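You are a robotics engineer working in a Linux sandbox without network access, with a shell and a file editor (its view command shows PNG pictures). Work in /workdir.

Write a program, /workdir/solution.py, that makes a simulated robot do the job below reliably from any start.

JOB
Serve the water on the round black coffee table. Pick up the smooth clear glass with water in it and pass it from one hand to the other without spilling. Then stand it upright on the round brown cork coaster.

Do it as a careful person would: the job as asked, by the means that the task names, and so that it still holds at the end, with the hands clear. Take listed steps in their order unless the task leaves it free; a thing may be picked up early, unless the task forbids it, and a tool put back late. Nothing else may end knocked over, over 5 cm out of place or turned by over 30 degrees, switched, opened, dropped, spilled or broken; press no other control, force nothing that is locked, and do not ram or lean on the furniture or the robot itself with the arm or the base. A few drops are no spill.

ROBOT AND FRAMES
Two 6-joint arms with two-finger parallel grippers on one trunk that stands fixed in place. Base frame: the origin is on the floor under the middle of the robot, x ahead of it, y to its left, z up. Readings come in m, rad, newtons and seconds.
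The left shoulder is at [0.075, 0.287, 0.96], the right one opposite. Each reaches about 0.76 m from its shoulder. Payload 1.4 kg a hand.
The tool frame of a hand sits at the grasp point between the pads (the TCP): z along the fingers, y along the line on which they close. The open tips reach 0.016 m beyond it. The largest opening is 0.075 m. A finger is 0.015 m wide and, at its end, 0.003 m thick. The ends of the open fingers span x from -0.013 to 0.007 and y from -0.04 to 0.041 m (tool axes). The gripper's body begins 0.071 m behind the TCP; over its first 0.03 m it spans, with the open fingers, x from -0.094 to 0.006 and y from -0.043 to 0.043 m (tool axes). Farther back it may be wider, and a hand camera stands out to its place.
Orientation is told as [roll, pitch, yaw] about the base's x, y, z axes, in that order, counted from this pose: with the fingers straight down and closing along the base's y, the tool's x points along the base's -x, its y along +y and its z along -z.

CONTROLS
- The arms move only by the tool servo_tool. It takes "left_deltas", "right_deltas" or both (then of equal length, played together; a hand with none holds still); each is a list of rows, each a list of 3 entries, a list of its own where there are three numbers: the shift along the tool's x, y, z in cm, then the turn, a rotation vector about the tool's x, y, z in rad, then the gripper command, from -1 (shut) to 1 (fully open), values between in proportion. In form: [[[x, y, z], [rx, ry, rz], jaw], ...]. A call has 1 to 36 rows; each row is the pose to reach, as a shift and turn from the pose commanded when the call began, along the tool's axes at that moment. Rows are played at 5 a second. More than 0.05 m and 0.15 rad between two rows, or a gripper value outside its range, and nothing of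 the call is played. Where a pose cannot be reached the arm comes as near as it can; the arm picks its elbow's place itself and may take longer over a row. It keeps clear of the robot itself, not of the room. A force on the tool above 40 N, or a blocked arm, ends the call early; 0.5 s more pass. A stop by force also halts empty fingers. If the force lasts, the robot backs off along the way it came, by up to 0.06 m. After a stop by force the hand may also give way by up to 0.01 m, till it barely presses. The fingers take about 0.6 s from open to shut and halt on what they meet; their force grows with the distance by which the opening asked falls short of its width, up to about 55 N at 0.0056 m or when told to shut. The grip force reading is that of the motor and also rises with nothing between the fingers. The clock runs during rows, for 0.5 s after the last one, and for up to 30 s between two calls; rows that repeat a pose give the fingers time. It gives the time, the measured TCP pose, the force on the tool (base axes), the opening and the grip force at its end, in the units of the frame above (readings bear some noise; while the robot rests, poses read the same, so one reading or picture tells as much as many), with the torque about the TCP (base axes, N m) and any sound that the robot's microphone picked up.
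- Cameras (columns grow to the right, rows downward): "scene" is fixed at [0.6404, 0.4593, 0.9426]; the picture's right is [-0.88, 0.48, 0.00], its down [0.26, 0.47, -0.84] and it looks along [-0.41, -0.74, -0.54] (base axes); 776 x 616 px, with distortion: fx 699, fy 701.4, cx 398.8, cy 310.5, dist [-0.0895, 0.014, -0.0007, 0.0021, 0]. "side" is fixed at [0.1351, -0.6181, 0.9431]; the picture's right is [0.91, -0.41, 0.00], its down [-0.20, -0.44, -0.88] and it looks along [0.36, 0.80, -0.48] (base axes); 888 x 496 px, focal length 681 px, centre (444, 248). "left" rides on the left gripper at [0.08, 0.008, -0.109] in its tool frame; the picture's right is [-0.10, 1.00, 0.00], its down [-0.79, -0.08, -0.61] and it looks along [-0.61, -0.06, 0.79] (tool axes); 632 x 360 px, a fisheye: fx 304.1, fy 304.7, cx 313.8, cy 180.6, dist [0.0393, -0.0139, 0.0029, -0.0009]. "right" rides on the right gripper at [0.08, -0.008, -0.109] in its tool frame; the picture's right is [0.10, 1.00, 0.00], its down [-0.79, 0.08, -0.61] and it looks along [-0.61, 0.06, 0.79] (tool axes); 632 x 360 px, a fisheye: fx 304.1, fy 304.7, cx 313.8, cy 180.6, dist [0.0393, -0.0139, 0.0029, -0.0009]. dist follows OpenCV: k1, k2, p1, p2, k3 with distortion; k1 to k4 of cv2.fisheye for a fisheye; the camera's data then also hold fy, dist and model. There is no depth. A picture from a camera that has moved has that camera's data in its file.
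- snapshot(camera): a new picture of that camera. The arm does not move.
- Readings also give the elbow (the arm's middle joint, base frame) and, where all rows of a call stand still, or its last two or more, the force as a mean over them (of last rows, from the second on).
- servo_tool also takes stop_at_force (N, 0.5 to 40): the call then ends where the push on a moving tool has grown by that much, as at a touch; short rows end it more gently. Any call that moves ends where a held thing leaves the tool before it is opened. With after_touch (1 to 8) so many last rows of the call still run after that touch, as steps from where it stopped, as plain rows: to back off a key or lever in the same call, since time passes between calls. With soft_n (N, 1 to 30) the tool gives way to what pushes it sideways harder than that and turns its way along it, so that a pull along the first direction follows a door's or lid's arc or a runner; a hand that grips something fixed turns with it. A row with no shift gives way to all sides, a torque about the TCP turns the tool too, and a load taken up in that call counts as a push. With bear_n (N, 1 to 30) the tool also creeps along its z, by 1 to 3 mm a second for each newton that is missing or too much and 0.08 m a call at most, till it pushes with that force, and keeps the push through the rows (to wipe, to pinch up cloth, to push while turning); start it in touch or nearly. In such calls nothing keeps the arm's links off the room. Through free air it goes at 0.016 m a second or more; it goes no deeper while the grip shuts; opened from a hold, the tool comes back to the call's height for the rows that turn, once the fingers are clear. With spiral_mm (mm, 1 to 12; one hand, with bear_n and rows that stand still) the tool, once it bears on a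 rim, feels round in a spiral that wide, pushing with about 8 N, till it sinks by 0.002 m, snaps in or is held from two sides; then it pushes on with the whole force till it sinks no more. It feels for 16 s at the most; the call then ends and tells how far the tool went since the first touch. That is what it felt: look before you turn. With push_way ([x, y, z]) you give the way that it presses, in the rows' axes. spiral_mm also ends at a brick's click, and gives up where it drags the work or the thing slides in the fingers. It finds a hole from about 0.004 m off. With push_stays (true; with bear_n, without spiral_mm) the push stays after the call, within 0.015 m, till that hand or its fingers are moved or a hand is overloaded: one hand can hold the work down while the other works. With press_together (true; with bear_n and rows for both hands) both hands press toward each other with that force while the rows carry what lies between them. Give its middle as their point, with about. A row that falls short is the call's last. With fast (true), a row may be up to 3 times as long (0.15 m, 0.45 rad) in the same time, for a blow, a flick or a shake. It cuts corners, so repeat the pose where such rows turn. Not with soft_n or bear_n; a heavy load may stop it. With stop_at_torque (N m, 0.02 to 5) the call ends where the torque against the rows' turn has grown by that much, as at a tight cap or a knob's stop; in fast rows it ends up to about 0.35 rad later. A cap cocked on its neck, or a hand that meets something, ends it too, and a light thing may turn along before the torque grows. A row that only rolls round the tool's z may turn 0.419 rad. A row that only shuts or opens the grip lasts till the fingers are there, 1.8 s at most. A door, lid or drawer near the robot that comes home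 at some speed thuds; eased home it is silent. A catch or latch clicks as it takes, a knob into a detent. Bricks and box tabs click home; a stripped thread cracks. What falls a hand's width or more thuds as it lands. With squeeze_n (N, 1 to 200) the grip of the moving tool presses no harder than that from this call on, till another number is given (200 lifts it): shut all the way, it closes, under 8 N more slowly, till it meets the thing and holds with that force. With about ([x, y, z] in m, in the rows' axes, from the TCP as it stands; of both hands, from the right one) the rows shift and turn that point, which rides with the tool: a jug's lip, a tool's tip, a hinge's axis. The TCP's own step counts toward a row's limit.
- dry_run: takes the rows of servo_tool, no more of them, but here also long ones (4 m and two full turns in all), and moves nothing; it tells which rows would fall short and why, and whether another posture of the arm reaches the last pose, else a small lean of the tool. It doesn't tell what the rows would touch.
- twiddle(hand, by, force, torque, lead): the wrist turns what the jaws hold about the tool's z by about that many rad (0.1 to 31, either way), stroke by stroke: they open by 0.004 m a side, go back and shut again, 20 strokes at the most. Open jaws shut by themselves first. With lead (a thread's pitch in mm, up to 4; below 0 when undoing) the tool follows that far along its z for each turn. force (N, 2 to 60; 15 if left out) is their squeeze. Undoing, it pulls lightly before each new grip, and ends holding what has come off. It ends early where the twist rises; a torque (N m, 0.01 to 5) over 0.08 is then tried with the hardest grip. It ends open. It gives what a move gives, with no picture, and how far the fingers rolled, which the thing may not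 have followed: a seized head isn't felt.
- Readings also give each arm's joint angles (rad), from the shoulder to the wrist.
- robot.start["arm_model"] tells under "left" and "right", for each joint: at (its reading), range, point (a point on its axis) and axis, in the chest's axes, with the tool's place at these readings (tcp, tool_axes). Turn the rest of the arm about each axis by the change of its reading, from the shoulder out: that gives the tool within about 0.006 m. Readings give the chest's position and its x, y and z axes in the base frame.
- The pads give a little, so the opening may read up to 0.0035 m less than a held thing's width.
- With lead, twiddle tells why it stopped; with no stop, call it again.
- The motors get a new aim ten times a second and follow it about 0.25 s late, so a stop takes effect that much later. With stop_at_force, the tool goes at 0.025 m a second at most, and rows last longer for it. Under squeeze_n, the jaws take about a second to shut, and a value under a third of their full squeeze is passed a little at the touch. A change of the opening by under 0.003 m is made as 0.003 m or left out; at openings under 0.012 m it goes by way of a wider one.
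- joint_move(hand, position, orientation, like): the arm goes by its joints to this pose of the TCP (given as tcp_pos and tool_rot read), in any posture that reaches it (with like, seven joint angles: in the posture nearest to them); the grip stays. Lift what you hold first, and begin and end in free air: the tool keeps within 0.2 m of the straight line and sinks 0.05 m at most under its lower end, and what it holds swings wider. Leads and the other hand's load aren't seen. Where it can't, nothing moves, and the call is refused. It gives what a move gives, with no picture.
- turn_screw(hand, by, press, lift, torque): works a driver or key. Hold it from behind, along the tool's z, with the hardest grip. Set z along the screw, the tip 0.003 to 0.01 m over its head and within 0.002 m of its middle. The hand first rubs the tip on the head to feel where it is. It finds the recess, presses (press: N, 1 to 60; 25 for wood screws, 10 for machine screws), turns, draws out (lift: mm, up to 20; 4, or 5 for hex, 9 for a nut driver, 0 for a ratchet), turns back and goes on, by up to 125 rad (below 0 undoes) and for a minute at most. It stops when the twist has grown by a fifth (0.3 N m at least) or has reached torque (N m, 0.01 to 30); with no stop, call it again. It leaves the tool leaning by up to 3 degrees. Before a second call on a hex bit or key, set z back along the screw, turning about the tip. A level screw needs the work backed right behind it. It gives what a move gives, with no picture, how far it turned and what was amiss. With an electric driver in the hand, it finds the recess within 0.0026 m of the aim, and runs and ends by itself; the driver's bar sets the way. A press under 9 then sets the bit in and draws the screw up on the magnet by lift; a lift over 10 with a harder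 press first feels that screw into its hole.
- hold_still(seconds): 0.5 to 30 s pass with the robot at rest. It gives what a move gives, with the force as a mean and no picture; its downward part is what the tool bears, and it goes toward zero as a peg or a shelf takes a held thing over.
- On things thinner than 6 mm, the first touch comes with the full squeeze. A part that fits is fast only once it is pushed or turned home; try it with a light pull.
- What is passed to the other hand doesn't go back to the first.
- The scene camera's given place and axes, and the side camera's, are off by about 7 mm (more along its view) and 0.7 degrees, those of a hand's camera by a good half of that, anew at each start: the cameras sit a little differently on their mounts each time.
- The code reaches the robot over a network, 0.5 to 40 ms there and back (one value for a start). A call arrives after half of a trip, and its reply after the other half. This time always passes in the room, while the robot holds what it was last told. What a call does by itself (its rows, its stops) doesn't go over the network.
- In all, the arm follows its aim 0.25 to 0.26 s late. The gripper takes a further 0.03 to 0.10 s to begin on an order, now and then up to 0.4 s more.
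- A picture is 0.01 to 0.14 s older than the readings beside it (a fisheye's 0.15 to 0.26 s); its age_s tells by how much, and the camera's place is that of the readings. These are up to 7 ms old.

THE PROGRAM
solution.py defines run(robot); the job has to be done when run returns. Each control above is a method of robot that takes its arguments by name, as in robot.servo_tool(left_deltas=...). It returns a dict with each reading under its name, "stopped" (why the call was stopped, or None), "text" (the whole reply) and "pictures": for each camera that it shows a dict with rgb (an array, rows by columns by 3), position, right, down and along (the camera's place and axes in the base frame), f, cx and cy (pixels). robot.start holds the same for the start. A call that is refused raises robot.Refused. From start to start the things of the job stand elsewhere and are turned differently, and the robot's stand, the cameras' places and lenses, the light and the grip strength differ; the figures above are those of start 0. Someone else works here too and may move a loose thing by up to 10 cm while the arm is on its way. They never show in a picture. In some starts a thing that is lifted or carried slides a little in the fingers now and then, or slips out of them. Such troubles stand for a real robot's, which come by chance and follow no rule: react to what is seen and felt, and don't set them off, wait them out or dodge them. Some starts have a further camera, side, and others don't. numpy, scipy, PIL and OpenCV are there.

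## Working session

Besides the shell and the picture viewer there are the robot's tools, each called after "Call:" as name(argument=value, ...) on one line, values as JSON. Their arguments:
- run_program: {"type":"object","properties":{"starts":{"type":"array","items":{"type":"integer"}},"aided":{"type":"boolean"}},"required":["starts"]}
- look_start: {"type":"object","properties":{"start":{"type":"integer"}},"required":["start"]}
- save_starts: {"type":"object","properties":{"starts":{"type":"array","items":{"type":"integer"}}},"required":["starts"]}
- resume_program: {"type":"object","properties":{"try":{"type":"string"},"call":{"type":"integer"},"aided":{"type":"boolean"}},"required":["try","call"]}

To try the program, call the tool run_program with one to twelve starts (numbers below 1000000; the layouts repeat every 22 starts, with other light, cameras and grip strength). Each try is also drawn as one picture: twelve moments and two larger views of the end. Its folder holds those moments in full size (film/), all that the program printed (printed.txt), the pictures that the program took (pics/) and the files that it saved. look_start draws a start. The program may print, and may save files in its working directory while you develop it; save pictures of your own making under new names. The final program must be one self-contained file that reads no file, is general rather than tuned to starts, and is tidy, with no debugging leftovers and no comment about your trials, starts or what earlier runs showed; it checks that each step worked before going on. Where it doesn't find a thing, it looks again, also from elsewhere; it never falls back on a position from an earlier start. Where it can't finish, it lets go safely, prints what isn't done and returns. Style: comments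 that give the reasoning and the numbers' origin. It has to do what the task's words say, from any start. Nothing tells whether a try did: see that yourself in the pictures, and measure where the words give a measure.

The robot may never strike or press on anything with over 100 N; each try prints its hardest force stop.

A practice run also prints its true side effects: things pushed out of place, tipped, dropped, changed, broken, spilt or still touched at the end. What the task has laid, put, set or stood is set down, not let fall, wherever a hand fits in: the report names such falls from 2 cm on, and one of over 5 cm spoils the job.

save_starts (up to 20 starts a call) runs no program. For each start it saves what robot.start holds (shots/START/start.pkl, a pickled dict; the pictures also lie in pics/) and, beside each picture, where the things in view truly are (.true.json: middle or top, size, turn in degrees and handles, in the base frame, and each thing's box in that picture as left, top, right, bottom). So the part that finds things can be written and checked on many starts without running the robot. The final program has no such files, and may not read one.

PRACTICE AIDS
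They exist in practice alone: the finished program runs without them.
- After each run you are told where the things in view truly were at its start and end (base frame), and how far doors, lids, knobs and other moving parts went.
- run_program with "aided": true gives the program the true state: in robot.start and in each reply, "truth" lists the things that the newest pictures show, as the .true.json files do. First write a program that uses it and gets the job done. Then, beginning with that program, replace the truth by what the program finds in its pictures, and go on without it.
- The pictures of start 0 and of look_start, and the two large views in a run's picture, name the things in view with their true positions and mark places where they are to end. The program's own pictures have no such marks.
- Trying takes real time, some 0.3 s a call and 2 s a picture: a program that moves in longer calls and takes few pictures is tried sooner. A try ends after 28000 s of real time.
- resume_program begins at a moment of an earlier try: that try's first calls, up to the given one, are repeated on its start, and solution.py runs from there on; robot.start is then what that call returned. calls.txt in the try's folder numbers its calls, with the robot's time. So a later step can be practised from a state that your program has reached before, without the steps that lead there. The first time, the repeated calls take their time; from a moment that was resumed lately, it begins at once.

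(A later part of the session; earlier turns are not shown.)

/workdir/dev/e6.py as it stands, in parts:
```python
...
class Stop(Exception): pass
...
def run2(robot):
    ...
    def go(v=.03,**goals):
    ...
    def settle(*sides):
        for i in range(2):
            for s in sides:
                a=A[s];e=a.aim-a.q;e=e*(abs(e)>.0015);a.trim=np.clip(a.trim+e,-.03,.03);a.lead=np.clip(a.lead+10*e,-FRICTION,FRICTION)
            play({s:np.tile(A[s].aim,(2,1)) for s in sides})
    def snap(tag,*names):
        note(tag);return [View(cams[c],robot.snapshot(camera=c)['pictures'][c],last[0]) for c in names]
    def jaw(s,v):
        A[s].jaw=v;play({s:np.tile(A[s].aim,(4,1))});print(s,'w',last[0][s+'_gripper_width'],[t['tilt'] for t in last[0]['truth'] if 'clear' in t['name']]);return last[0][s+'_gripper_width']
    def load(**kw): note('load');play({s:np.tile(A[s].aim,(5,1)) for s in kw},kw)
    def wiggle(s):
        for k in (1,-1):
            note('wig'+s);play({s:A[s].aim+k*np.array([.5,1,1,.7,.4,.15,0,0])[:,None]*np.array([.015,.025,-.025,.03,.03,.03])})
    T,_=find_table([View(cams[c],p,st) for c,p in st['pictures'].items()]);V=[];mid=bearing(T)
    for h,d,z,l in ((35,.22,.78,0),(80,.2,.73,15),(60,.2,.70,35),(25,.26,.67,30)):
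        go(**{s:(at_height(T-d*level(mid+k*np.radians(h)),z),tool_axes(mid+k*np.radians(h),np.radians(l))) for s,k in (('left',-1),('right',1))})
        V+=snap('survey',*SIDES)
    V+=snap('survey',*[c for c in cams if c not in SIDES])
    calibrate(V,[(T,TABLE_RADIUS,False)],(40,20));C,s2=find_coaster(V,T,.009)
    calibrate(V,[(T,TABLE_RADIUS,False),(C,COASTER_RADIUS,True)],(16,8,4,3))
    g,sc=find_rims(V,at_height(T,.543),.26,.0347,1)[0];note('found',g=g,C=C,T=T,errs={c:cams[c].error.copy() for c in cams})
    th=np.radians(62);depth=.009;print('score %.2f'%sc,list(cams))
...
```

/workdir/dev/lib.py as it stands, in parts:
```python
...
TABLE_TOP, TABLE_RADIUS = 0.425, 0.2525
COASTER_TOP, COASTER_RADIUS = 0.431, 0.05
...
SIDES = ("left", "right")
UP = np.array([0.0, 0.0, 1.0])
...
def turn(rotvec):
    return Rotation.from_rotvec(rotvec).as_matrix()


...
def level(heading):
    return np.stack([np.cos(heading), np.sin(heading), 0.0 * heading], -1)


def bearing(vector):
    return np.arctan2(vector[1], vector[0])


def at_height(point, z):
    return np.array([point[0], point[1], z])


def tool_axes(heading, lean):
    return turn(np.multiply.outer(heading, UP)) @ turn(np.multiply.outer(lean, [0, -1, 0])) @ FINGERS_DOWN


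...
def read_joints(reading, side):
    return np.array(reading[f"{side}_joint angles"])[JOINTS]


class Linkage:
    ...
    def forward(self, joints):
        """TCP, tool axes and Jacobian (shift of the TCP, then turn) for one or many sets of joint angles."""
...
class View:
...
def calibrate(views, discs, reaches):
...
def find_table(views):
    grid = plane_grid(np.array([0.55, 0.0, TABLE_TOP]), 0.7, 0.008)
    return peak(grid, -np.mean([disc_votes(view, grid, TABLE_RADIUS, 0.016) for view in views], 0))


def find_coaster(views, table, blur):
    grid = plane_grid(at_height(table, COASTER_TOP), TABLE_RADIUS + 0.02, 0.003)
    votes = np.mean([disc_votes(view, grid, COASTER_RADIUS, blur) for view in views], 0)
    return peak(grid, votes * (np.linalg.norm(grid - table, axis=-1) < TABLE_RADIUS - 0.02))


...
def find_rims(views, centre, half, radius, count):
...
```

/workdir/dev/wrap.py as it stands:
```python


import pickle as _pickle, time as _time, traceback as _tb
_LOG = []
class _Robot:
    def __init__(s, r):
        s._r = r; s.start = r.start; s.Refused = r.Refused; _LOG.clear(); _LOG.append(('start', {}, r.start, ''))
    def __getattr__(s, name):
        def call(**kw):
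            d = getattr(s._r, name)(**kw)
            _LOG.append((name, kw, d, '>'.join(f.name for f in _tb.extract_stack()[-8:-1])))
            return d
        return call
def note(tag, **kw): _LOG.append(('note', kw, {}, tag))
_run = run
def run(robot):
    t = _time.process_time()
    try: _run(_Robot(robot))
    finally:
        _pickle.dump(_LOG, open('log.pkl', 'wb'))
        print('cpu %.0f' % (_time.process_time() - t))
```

View /tmp/a.png

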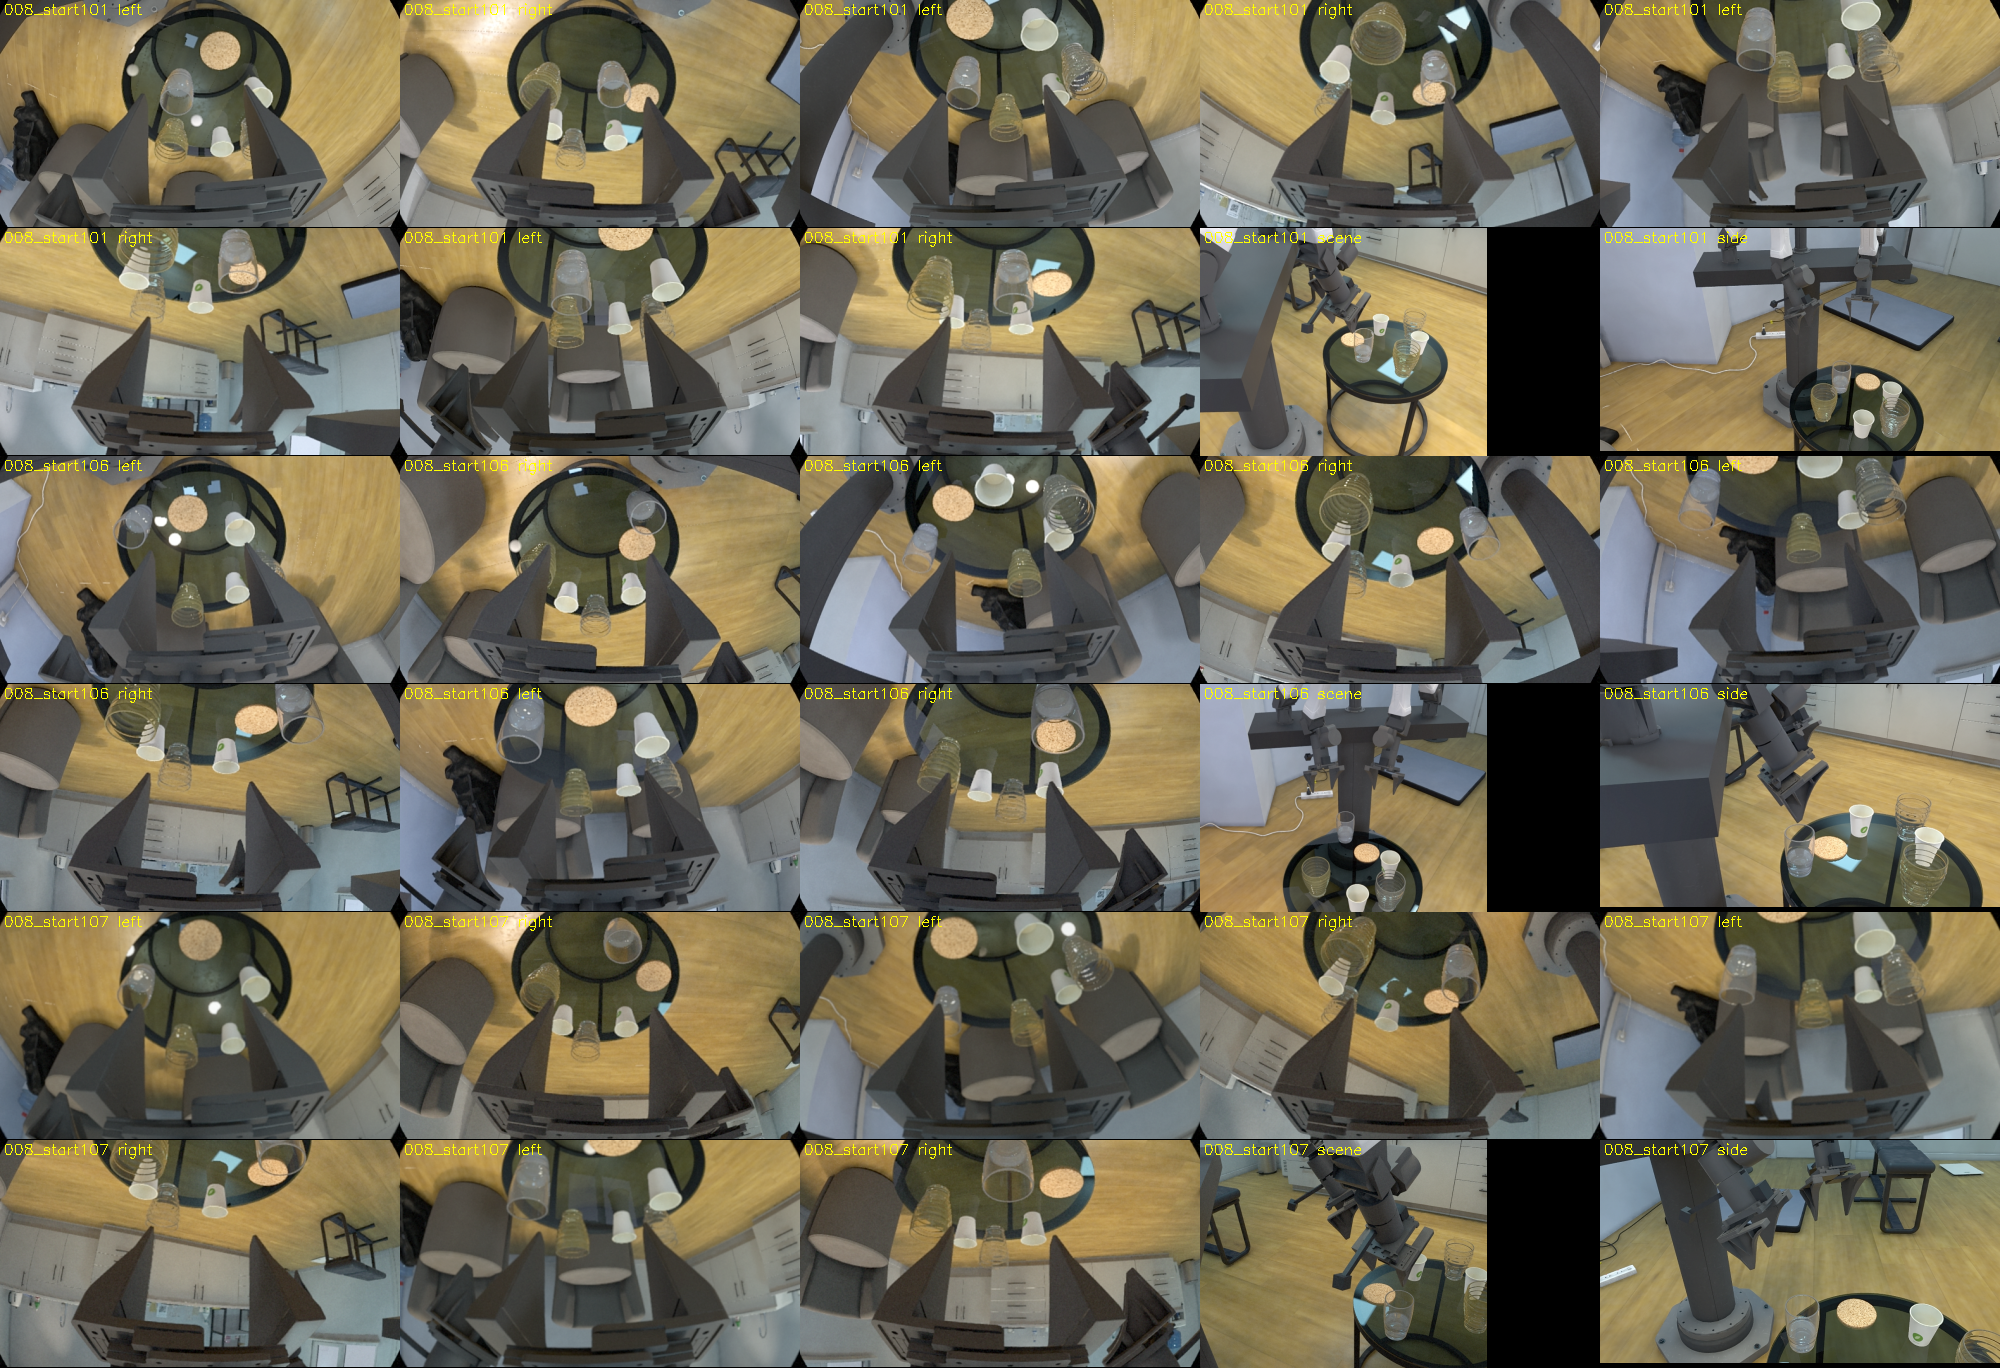

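```bash
cd /workdir/dev; python - <<'EOF'
import pickle,numpy as np
from lib import *
for r in (101,106):
  L=pickle.load(open(f'/workdir/runs/008_start{r}/log.pkl','rb'));n=0;K=Linkage(L[0][2],'right')
  for m,kw,d,t in L:
    if m=='servo_tool':
        n+=1;last=d
        if n in(4,5,6): print(d['clock'],d['right_tcp_pos'],d['right_joint angles'],d['left_tcp_pos'],d['stopped'],d['text'].split('chest axes')[1][60:],[k for k in d if not k.startswith(('left','right'))])
    if m=='note' and t=='state' and n in (4,5,6): print('   ',kw['right']['cmd'].round(3),K.forward(kw['right']['cmd'])[0],kw['right']['err'][6:].round(3))
EOF
```

```text
12.7 [0.3094, -0.0254, 0.6738] [0.834, 0.803, 0.0, 2.267, -0.457, 1.574, 0.009] [0.2501, 0.2132, 0.6757] None  ['stopped', 'text', 'clock', 'chest position', 'chest axes', 'truth', 'pictures']
    [ 0.898  0.816  2.294 -0.479  1.648  0.131] [ 0.28919446 -0.02356671  0.66690481] [0. 0. 0. 0. 0. 0.]
15.6 [0.3122, -0.0221, 0.6753] [0.831, 0.803, 0.0, 2.258, -0.461, 1.569, 0.005] [0.2488, 0.2136, 0.6754] None  ['stopped', 'text', 'clock', 'chest position', 'chest axes', 'truth', 'pictures']
    [ 0.655  1.449  1.574 -0.804  0.943 -0.417] [0.42246896 0.08335486 0.59175492] [ 0.005 -0.022  0.035 -0.034 -0.     0.02 ]
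17.6 [0.319, -0.0122, 0.6338] [0.836, 0.981, 0.0, 2.155, -0.538, 1.571, 0.012] [0.2489, 0.2136, 0.6754] None  ['stopped', 'text', 'clock', 'chest position', 'chest axes', 'truth', 'pictures']
    [ 0.704  1.616  1.324 -0.739  0.989 -0.378] [0.42593698 0.11319886 0.55619358] [ 0.005 -0.022  0.035 -0.034 -0.     0.02 ]
11.4 [0.2546, -0.1679, 0.6693] [0.679, 0.77, 0.0, 2.787, -0.895, 1.789, 0.394] [0.2974, 0.0487, 0.67] None  ['stopped', 'text', 'clock', 'chest position', 'chest axes', 'truth', 'pictures']
    [ 0.698  0.775  2.785 -0.885  1.804  0.417] [ 0.25131097 -0.16736496  0.66782509] [0. 0. 0. 0. 0. 0.]
15.1 [0.2542, -0.1679, 0.6693] [0.681, 0.77, 0.0, 2.787, -0.894, 1.789, 0.394] [0.302, 0.055, 0.6702] None  ['stopped', 'text', 'clock', 'chest position', 'chest axes', 'truth', 'pictures']
    [ 0.188  1.244  2.141 -0.436  0.482 -1.311] [ 0.3254185  -0.11963257  0.60490054] [-0.003  0.004  0.002  0.034  0.008 -0.081]
15.9 [0.2542, -0.1678, 0.6692] [0.681, 0.77, 0.0, 2.787, -0.894, 1.789, 0.394] [0.3021, 0.0551, 0.6703] None  ['stopped', 'text', 'clock', 'chest position', 'chest axes', 'truth', 'pictures']
    [ 0.299  1.398  2.063 -0.702  0.519 -1.093] [ 0.32189784 -0.08856498  0.56974525] [-0.003  0.004  0.002  0.034  0.008 -0.081]
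```

View /workdir/runs/008_start106/film.png

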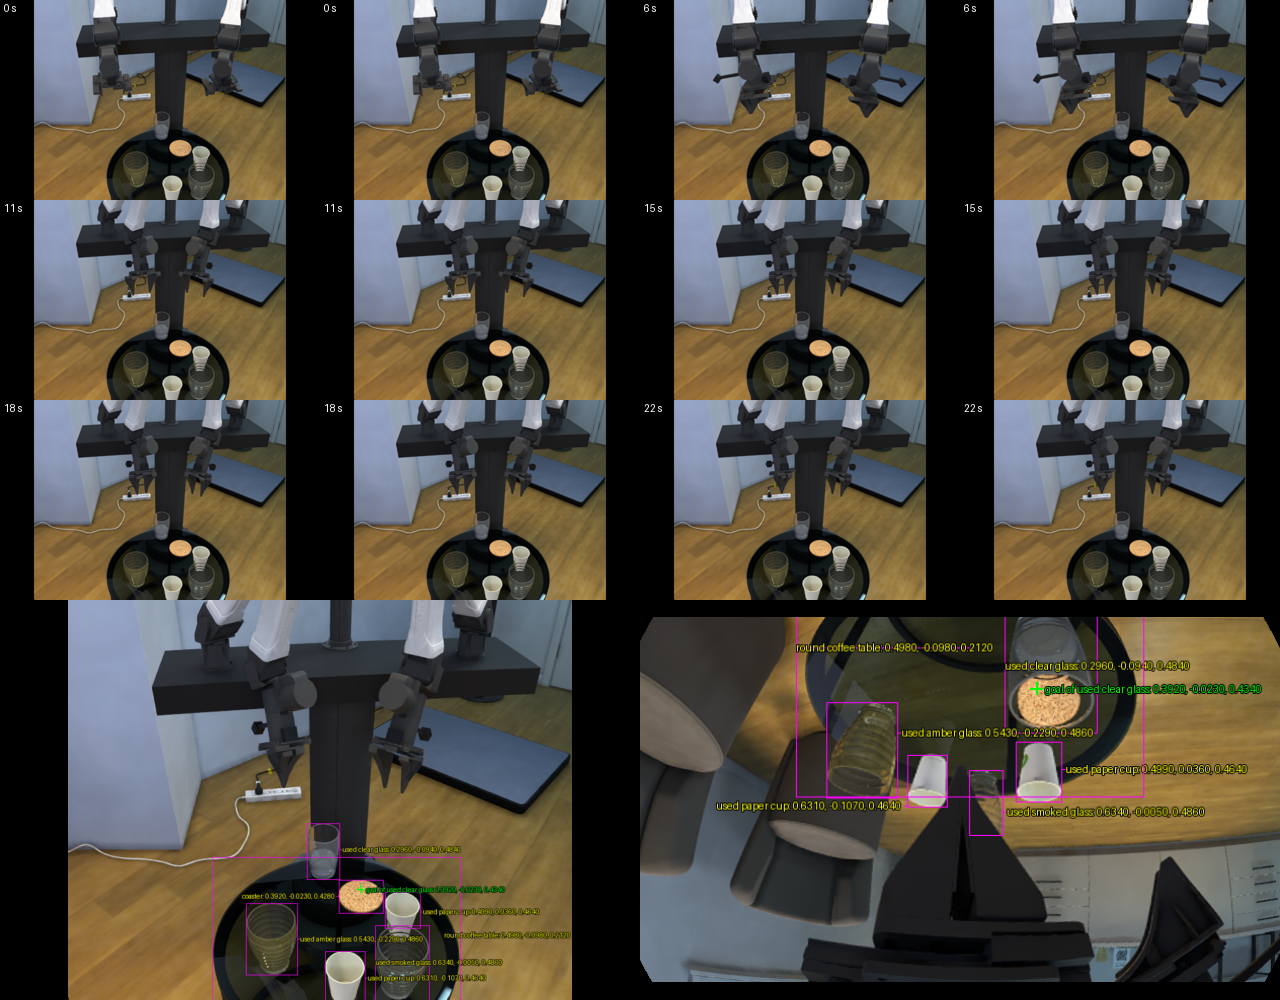

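```bash
cd /workdir/dev; python - <<'EOF'
import pickle,numpy as np
from lib import *
def pts(K,q):
    R=np.eye(3);s=0;P=[]
    for a,p,an in zip(K.axes,K.points,q-K.home):
        P.append(R@p+s);R=R@turn(an*a);s=P[-1]-R@p
    return np.array(P)
for r in (101,106):
  L=pickle.load(open(f'/workdir/runs/008_start{r}/log.pkl','rb'));n=0
  for m,kw,d,t in L:
    if m=='servo_tool':
        n+=1
        if n in(4,5,6):
            for s in SIDES: print(r,n,s,pts(Linkage(L[0][2],s),read_joints(d,s))[3:].round(3).tolist())
K=Linkage(L[0][2],'right');print(((K.points-K.tcp)@K.tool).round(3))
EOF
python - <<'EOF'
s=open('/workdir/dev/e6.py').read()
i=s.index("    T,_=find_table")
head=s[:i]+'''    T,_=find_table([View(cams[c],p,st) for c,p in st['pictures'].items()]);V=[];M=np.array([np.clip(T[0],.56,.6),np.clip(T[1],-.04,.04),0]);mid=bearing(M)
    for h,d,z,l in ((35,.24,.77,0),(80,.2,.73,15),(60,.2,.70,35),(25,.24,.67,30)):
        go(**{s:(at_height(M-d*level(mid+k*np.radians(h)),z),tool_axes(mid+k*np.radians(h),np.radians(l))) for s,k in (('left',-1),('right',1))})
        V+=snap('survey',*SIDES)
    V+=snap('survey',*[c for c in cams if c not in SIDES])
    calibrate(V,[(T,TABLE_RADIUS,False)],(40,20));C,s2=find_coaster(V,T,.009)
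    calibrate(V,[(T,TABLE_RADIUS,False),(C,COASTER_RADIUS,True)],(16,8,4,3))
    g,sc=find_rims(V,at_height(T,.543),.26,.0347,1)[0];note('found',g=g,C=C,T=T,errs={c:cams[c].error.copy() for c in cams})
    def true(d,n='clear'): return np.array([t['centre'] for t in d['truth'] if n in t['name']][0])
    def head(s,p,k):
        v=p-A[s].L.points[0];return bearing(v)+k*np.interp(np.hypot(*v[:2]),[.3,.5,.6],[.95,.6,.3])
'''
open('/workdir/dev/ehead.py','w').write(head)
EOF
cat > e7.py <<'EOF'
    h=head('right',g,1);R=tool_axes(h,np.radians(70));A['right'].com=R.T@(.006*level(h)-.04*UP)
    def side(g,up=0,back=0): return at_height(g,.425+.082+up)-(back+.006)*level(h),R
    go(right=side(g,.06,.06),left=(np.array([.4,.3,.7]),tool_axes(-1.,.4)))
    go(.015,right=side(g,0,.035));settle('right');snap('hover','right','scene')
    go(.004,right=side(g));snap('down','right')
    if jaw('right',-1)<.002: return
    snap('shut','right');load(right=1)
    go(.01,right=side(g,.04));snap('lift','right')
    for i in range(4): go(.015,right=side(C,.04));go(.015,right=side(g,.04))
    go(.015,right=side(C,.03));settle('right');snap('over','right')
    go(.006,right=side(C,.006));load(right=0);jaw('right',1);snap('set','right');go(.005,right=side(C,.006,.05));snap('end','right')
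EOF
cat lib.py ehead.py e7.py wrap.py > ../solution.py
```

```text
101 4 left [[0.17, 0.243, 0.905], [0.234, 0.211, 0.861], [0.221, 0.221, 0.811]]
101 4 right [[0.253, -0.087, 0.903], [0.301, -0.034, 0.859], [0.29, -0.046, 0.809]]
101 5 left [[0.17, 0.244, 0.905], [0.234, 0.211, 0.861], [0.221, 0.222, 0.81]]
101 5 right [[0.255, -0.086, 0.904], [0.303, -0.033, 0.861], [0.293, -0.045, 0.81]]
101 6 left [[0.17, 0.244, 0.905], [0.234, 0.211, 0.861], [0.221, 0.222, 0.81]]
101 6 right [[0.261, -0.077, 0.862], [0.31, -0.023, 0.819], [0.299, -0.035, 0.769]]
106 4 left [[0.238, 0.103, 0.9], [0.285, 0.051, 0.855], [0.276, 0.066, 0.805]]
106 4 right [[0.184, -0.2, 0.901], [0.238, -0.156, 0.854], [0.228, -0.174, 0.805]]
106 5 left [[0.239, 0.116, 0.898], [0.289, 0.065, 0.855], [0.279, 0.076, 0.805]]
106 5 right [[0.184, -0.199, 0.901], [0.238, -0.156, 0.854], [0.228, -0.174, 0.805]]
106 6 left [[0.239, 0.116, 0.898], [0.289, 0.065, 0.855], [0.279, 0.077, 0.805]]
106 6 right [[0.184, -0.199, 0.901], [0.238, -0.156, 0.854], [0.228, -0.174, 0.805]]
[[ 0.32  -0.012 -0.173]
 [ 0.3   -0.012 -0.213]
 [ 0.134 -0.008 -0.419]
 [-0.044 -0.    -0.24 ]
 [-0.083  0.002 -0.166]
 [-0.044  0.    -0.131]]
```

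Call:
run_program(starts=[100,102,103,104,105,107,108,109,110,3], aided=true)

```text
start 100: the program ran to its end; ended at 76 s after 45 calls; force stops 0; side effects: none; picture: runs/009_start100/film.png
truly, at the start (base frame, m): used clear glass middle [0.57, -0.058, 0.484], turned -89.0 degrees; coaster middle [0.463, 0.039, 0.428], turned 9.0 degrees; used paper cup middle [0.506, 0.156, 0.464], turned 55.0 degrees; used smoked glass middle [0.631, 0.222, 0.486], turned 90.0 degrees; used amber glass middle [0.725, 0.0, 0.486], turned 90.0 degrees; used paper cup middle [0.701, 0.148, 0.464], turned -150.0 degrees
truly, at the end (base frame, m): used clear glass middle [0.465, 0.039, 0.49], turned -99.0 degrees; coaster middle [0.463, 0.039, 0.428], turned 9.0 degrees; used paper cup middle [0.506, 0.156, 0.464], turned 55.0 degrees; round coffee table middle [0.601, 0.06, 0.212], turned 90.0 degrees; used amber glass middle [0.725, 0.0, 0.486], turned 90.0 degrees; used smoked glass middle [0.631, 0.222, 0.486], turned 90.0 degrees; used paper cup middle [0.701, 0.148, 0.464], turned -150.0 degrees
right w 0.0736 [0]
right w 0.075 [0]
reach right [0.21 0.21 0.21 0.2  0.18 0.16 0.15 0.13 0.11 0.09 0.08 0.06 0.05 0.04
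 0.04 0.03 0.03] [ 0.61  1.84  1.59 -1.5   1.33 -0.09]
cpu 3

start 102: the program ran to its end; ended at 35 s after 32 calls; force stops 0; side effects: used clear glass was let fall 3 cm into its place; picture: runs/009_start102/film.png
truly, at the start (base frame, m): used clear glass middle [0.576, -0.004, 0.484], turned -90.0 degrees; coaster middle [0.42, 0.051, 0.428], turned 48.0 degrees; used paper cup middle [0.596, 0.132, 0.464], turned 10.0 degrees; used amber glass middle [0.639, -0.133, 0.486], turned 45.0 degrees; used paper cup middle [0.727, -0.011, 0.464], turned 165.0 degrees
truly, at the end (base frame, m): used clear glass middle [0.49, 0.021, 0.484], turned -82.0 degrees; coaster middle [0.392, 0.065, 0.428], turned 54.0 degrees; used paper cup middle [0.596, 0.132, 0.464], turned 10.0 degrees; used amber glass middle [0.639, -0.133, 0.486], turned 45.0 degrees; used smoked glass middle [0.73, 0.091, 0.486], turned 45.0 degrees; used paper cup middle [0.727, -0.011, 0.464], turned 165.0 degrees; round coffee table middle [0.595, -0.002, 0.212], turned 45.0 degrees
right w 0.0735 [0]
STOP stopped in row 13 (right hand): the held thing left the tool; the commanded pose is now the measured one
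cpu 3

start 103: the program ran to its end; ended at 96 s after 45 calls; force stops 0; side effects: none; picture: runs/009_start103/film.png
truly, at the start (base frame, m): used clear glass middle [0.494, -0.226, 0.484], turned 84.0 degrees; coaster middle [0.419, 0.035, 0.428], turned -41.0 degrees; used paper cup middle [0.579, 0.066, 0.464], turned 10.0 degrees; used amber glass middle [0.622, -0.199, 0.486], turned 45.0 degrees; used smoked glass middle [0.713, 0.024, 0.486], turned 45.0 degrees; used paper cup middle [0.71, -0.077, 0.464], turned 165.0 degrees; round coffee table middle [0.578, -0.069, 0.212], turned 45.0 degrees
truly, at the end (base frame, m): used clear glass middle [0.47, -0.162, 0.484], turned 88.0 degrees; coaster middle [0.419, 0.035, 0.428], turned -41.0 degrees; used amber glass middle [0.622, -0.199, 0.486], turned 45.0 degrees; round coffee table middle [0.578, -0.069, 0.212], turned 45.0 degrees; used paper cup middle [0.71, -0.077, 0.464], turned 165.0 degrees; used paper cup middle [0.579, 0.066, 0.464], turned 10.0 degrees; used smoked glass middle [0.713, 0.024, 0.486], turned 45.0 degrees
right w 0.0725 [0]
reach right [ 0.29  0.28  0.27  0.24  0.22  0.19  0.16  0.13  0.1   0.08  0.05  0.03
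  0.01 -1.   -1.   -1.   -1.   -1.   -1.   -1.   -1.    0.    0.01  0.02
  0.03  0.04  0.05  0.05  0.05  0.05] [ 0.26  1.7   1.83 -1.54  1.   -0.24]
reach right [ 0.05  0.05  0.04  0.03  0.02  0.01  0.   -1.   -1.   -1.   -1.   -1.
 -1.   -1.   -1.    0.01  0.03  0.05  0.08  0.1   0.13  0.16  0.19  0.22
  0.24  0.27  0.28  0.29  0.3   0.3 ] [ 0.55  1.71  1.77 -1.54  1.27 -0.11]
reach right [ 0.29  0.28  0.27  0.24  0.22  0.19  0.16  0.13  0.1   0.08  0.05  0.03
  0.01 -1.   -1.   -1.   -1.   -1.   -1.   -1.   -1.    0.    0.01  0.02
  0.03  0.04  0.05  0.05  0.05  0.05] [ 0.26  1.7   1.83 -1.54  1.   -0.24]
reach right [ 0.05  0.05  0.04  0.03  0.02  0.01  0.   -1.   -1.   -1.   -1.   -1.
 -1.   -1.   -1.    0.01  0.03  0.05  0.08  0.1   0.13  0.16  0.19  0.22
  0.24  0.27  0.28  0.29  0.3   0.3 ] [ 0.55  1.71  1.77 -1.54  1.27 -0.11]
reach right [ 0.29  0.28  0.27  0.24  0.22  0.19  0.16  0.13  0.1   0.08  0.05  0.03
  0.01 -1.   -1.   -1.   -1.   -1.   -1.   -1.   -1.    0.    0.01  0.02
  0.03  0.04  0.05  0.05  0.05  0.05] [ 0.26  1.7   1.83 -1.54  1.   -0.24]
reach right [ 0.05  0.05  0.04  0.03  0.02  0.01  0.   -1.   -1.   -1.   -1.   -1.
 -1.   -1.   -1.    0.01  0.03  0.05  0.08  0.1   0.13  0.16  0.19  0.22
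  0.24  0.27  0.28  0.29  0.3   0.3 ] [ 0.55  1.71  1.77 -1.54  1.27 -0.11]
reach right [ 0.29  0.28  0.27  0.24  0.22  0.19  0.16  0.13  0.1   0.08  0.05  0.03
  0.01 -1.   -1.   -1.   -1.   -1.   -1.   -1.   -1.    0.    0.01  0.02
  0.03  0.04  0.05  0.05  0.05  0.05] [ 0.26  1.7   1.83 -1.54  1.   -0.24]
reach right [ 0.05  0.05  0.04  0.03  0.02  0.01  0.   -1.   -1.   -1.   -1.   -1.
 -1.   -1.   -1.    0.01  0.03  0.05  0.08  0.1   0.13  0.16  0.19  0.22
  0.24  0.27  0.28  0.29  0.3   0.3 ] [ 0.55  1.71  1.77 -1.54  1.27 -0.11]
reach right [ 0.29  0.28  0.27  0.24  0.22  0.19  0.16  0.13  0.1   0.08  0.05  0.03
  0.01  0.   -1.   -1.   -1.   -1.   -1.   -1.    0.    0.01  0.02  0.03
  0.04  0.05  0.05  0.06  0.06  0.06] [ 0.31  1.73  1.8  -1.54  1.04 -0.22]
right w 0.0751 [0]
reach right [ 0.08  0.07  0.06  0.05  0.04  0.02  0.   -1.   -1.   -1.   -1.   -1.
 -1.   -1.   -1.   -1.   -1.  ] [ 0.68  1.85  1.63 -1.54  1.39 -0.07]
cpu 3

start 104: the program ran to its end; ended at 85 s after 45 calls; force stops 0; side effects: none; picture: runs/009_start104/film.png
truly, at the start (base frame, m): used clear glass middle [0.615, -0.091, 0.484], turned 130.0 degrees; coaster middle [0.503, 0.069, 0.428], turned -142.0 degrees; used amber glass middle [0.728, -0.115, 0.486], turned 45.0 degrees; used paper cup middle [0.684, 0.15, 0.464], turned 10.0 degrees
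truly, at the end (base frame, m): used clear glass middle [0.505, 0.07, 0.49], turned 130.0 degrees; coaster middle [0.504, 0.069, 0.428], turned -142.0 degrees; used paper cup middle [0.684, 0.15, 0.464], turned 10.0 degrees; round coffee table middle [0.683, 0.015, 0.212], turned 45.0 degrees; used amber glass middle [0.728, -0.115, 0.486], turned 45.0 degrees; used paper cup middle [0.816, 0.007, 0.464], turned 165.0 degrees; used smoked glass middle [0.819, 0.108, 0.486], turned 45.0 degrees
right w 0.0736 [0]
right w 0.0752 [0]
cpu 3

start 105: the program ran to its end; ended at 77 s after 45 calls; force stops 0; side effects: none; picture: runs/009_start105/film.png
truly, at the start (base frame, m): used clear glass middle [0.375, -0.036, 0.484], turned -155.0 degrees; coaster middle [0.503, 0.034, 0.428], turned -38.0 degrees; used paper cup middle [0.551, 0.164, 0.464], turned 10.0 degrees; used amber glass middle [0.595, -0.101, 0.486], turned 45.0 degrees; used smoked glass middle [0.686, 0.123, 0.486], turned 45.0 degrees; used paper cup middle [0.683, 0.021, 0.464], turned 165.0 degrees; round coffee table middle [0.55, 0.03, 0.212], turned 45.0 degrees
truly, at the end (base frame, m): used clear glass middle [0.507, 0.036, 0.49], turned 177.0 degrees; coaster middle [0.503, 0.034, 0.428], turned -38.0 degrees; used amber glass middle [0.595, -0.101, 0.486], turned 45.0 degrees; used paper cup middle [0.551, 0.164, 0.464], turned 10.0 degrees; used paper cup middle [0.683, 0.021, 0.464], turned 165.0 degrees; round coffee table middle [0.55, 0.03, 0.212], turned 45.0 degrees; used smoked glass middle [0.686, 0.123, 0.486], turned 45.0 degrees
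right w 0.0734 [0]
right w 0.0751 [1]
cpu 2

start 107: the program crashed; ended at 30 s after 28 calls; force stops 0; side effects: glass clear is still touched; picture: runs/009_start107/film.png
truly, at the start (base frame, m): used clear glass middle [0.544, -0.028, 0.484], turned -14.0 degrees; coaster middle [0.568, 0.139, 0.428], turned 125.0 degrees; used paper cup middle [0.718, 0.184, 0.464], turned 10.0 degrees
truly, at the end (base frame, m): used clear glass middle [0.538, -0.029, 0.516], turned -15.0 degrees; coaster middle [0.568, 0.139, 0.428], turned 125.0 degrees; used amber glass middle [0.762, -0.081, 0.486], turned 45.0 degrees; used paper cup middle [0.718, 0.184, 0.464], turned 10.0 degrees; round coffee table middle [0.717, 0.049, 0.212], turned 45.0 degrees; used paper cup middle [0.849, 0.041, 0.464], turned 165.0 degrees; used smoked glass middle [0.852, 0.142, 0.486], turned 45.0 degrees
right w 0.0734 [0]
reach right [ 0.31  0.3   0.3   0.29  0.28  0.26  0.25  0.23  0.2   0.17  0.13  0.09
  0.02 -1.   -1.   -1.   -1.   -1.   -1.  ] [ 0.61  2.06  0.33 -0.51  1.29 -0.11]
cpu 3
Traceback (most recent call last):
  File "solution.py", line 446, in run
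    try: _run(_Robot(robot))
         ~~~~^^^^^^^^^^^^^^^
  File "solution.py", line 366, in run
    try: run2(robot)
         ~~~~^^^^^^^
  File "solution.py", line 426, in run2
    for i in range(4): go(.015,right=side(C,.04));go(.015,right=side(g,.04))
                       ~~^^^^^^^^^^^^^^^^^^^^^^^^
  File "solution.py", line 393, in go
    play(paths)
    ~~~~^^^^^^^
  File "solution.py", line 381, in play
    d=last[0]=robot.servo_tool(**kw)
              ~~~~~~~~~~~~~~~~^^^^^^
  File "solution.py", line 438, in call
    d = getattr(s._r, name)(**kw)
Refused: row 14 steps farther than a row can; nothing moved

start 108: the program ran to its end; ended at 77 s after 45 calls; force stops 0; side effects: coaster tipped; coaster on the floor; coaster was pushed out of place; picture: runs/009_start108/film.png
truly, at the start (base frame, m): used clear glass middle [0.517, -0.059, 0.484], turned -37.0 degrees; coaster middle [0.553, 0.078, 0.428], turned -74.0 degrees; used amber glass middle [0.549, -0.228, 0.486], turned 0.0 degrees; used paper cup middle [0.697, -0.204, 0.464], turned 120.0 degrees; used smoked glass middle [0.771, -0.134, 0.486], turned 0.0 degrees; used paper cup middle [0.706, -0.01, 0.464], turned -35.0 degrees; round coffee table middle [0.61, -0.104, 0.212], turned 0.0 degrees
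truly, at the end (base frame, m): used clear glass middle [0.554, 0.079, 0.484], turned -53.0 degrees; coaster middle [0.576, -0.037, 0.003], turned 141.0 degrees; used paper cup middle [0.706, -0.01, 0.464], turned -35.0 degrees; round coffee table middle [0.61, -0.104, 0.212], turned 0.0 degrees; used amber glass middle [0.549, -0.228, 0.486], turned 0.0 degrees; used paper cup middle [0.697, -0.204, 0.464], turned 120.0 degrees; used smoked glass middle [0.771, -0.134, 0.486], turned 0.0 degrees
right w 0.0731 [0]
reach right [ 0.12  0.1   0.08  0.05  0.02 -1.   -1.   -1.   -1.  ] [ 0.54  2.06  0.59 -0.7   1.1  -0.18]
right w 0.0749 [0]
reach right [0.   0.01 0.02 0.03 0.04 0.05 0.06 0.07 0.08 0.09 0.1  0.1  0.11 0.12
 0.12 0.12 0.13 0.13 0.13 0.13 0.13 0.13 0.13] [ 0.54  2.06  0.55 -0.68  1.1  -0.18]
cpu 2

start 109: the program ran to its end; ended at 86 s after 45 calls; force stops 0; side effects: none; picture: runs/009_start109/film.png
truly, at the start (base frame, m): used clear glass middle [0.494, -0.167, 0.484], turned -47.0 degrees; coaster middle [0.449, 0.036, 0.428], turned -4.0 degrees; used paper cup middle [0.608, 0.074, 0.464], turned 10.0 degrees; used amber glass middle [0.651, -0.192, 0.486], turned 45.0 degrees; used smoked glass middle [0.742, 0.032, 0.486], turned 45.0 degrees; used paper cup middle [0.739, -0.07, 0.464], turned 165.0 degrees
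truly, at the end (base frame, m): used clear glass middle [0.445, 0.039, 0.49], turned -48.0 degrees; coaster middle [0.449, 0.036, 0.428], turned -4.0 degrees; used paper cup middle [0.608, 0.074, 0.464], turned 10.0 degrees; round coffee table middle [0.607, -0.061, 0.212], turned 45.0 degrees; used amber glass middle [0.651, -0.192, 0.486], turned 45.0 degrees; used smoked glass middle [0.742, 0.032, 0.486], turned 45.0 degrees; used paper cup middle [0.739, -0.07, 0.464], turned 165.0 degrees
right w 0.0718 [0]
right w 0.075 [0]
reach right [0.21 0.21 0.2  0.19 0.18 0.16 0.15 0.13 0.11 0.1  0.08 0.07 0.06 0.05
 0.04 0.04 0.04] [ 0.56  1.84  1.6  -1.49  1.19 -0.15]
cpu 2

start 110: the program ran to its end; ended at 89 s after 45 calls; force stops 0; side effects: none; picture: runs/009_start110/film.png
truly, at the start (base frame, m): used clear glass middle [0.474, -0.224, 0.484], turned -46.0 degrees; coaster middle [0.468, -0.021, 0.428], turned 9.0 degrees; used paper cup middle [0.547, 0.083, 0.464], turned 10.0 degrees; used amber glass middle [0.591, -0.182, 0.486], turned 45.0 degrees; used smoked glass middle [0.681, 0.042, 0.486], turned 45.0 degrees; used paper cup middle [0.678, -0.06, 0.464], turned 165.0 degrees
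truly, at the end (base frame, m): used clear glass middle [0.478, -0.016, 0.49], turned -54.0 degrees; coaster middle [0.468, -0.021, 0.428], turned 9.0 degrees; used paper cup middle [0.547, 0.083, 0.464], turned 10.0 degrees; used amber glass middle [0.591, -0.182, 0.486], turned 45.0 degrees; round coffee table middle [0.546, -0.051, 0.212], turned 45.0 degrees; used paper cup middle [0.678, -0.06, 0.464], turned 165.0 degrees; used smoked glass middle [0.681, 0.042, 0.486], turned 45.0 degrees
right w 0.072 [0]
right w 0.075 [0]
reach right [0.17 0.16 0.15 0.14 0.13 0.12 0.1  0.09 0.07 0.06 0.05 0.03 0.02 0.02
 0.01 0.01 0.01] [ 0.4   1.84  1.66 -1.53  1.08 -0.2 ]
cpu 3

start 3: the program ran to its end; ended at 33 s after 32 calls; force stops 0; side effects: used clear glass was let fall 4 cm into its place; picture: runs/009_start3/film.png
truly, at the start (base frame, m): used clear glass middle [0.485, -0.126, 0.484], turned 66.0 degrees; coaster middle [0.438, 0.057, 0.428], turned 126.0 degrees; used amber glass middle [0.635, -0.141, 0.486], turned 45.0 degrees; used paper cup middle [0.591, 0.124, 0.464], turned 10.0 degrees; used smoked glass middle [0.726, 0.082, 0.486], turned 45.0 degrees; used paper cup middle [0.723, -0.019, 0.464], turned 165.0 degrees
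truly, at the end (base frame, m): used clear glass middle [0.48, -0.079, 0.484], turned 67.0 degrees; coaster middle [0.438, 0.057, 0.428], turned 126.0 degrees; used amber glass middle [0.635, -0.141, 0.486], turned 45.0 degrees; used paper cup middle [0.591, 0.124, 0.464], turned 10.0 degrees; used paper cup middle [0.723, -0.019, 0.464], turned 165.0 degrees; round coffee table middle [0.59, -0.011, 0.212], turned 45.0 degrees; used smoked glass middle [0.726, 0.082, 0.486], turned 45.0 degrees
right w 0.0724 [0]
STOP stopped in row 10 (right hand): the held thing left the tool; the commanded pose is now the measured one
cpu 2
```

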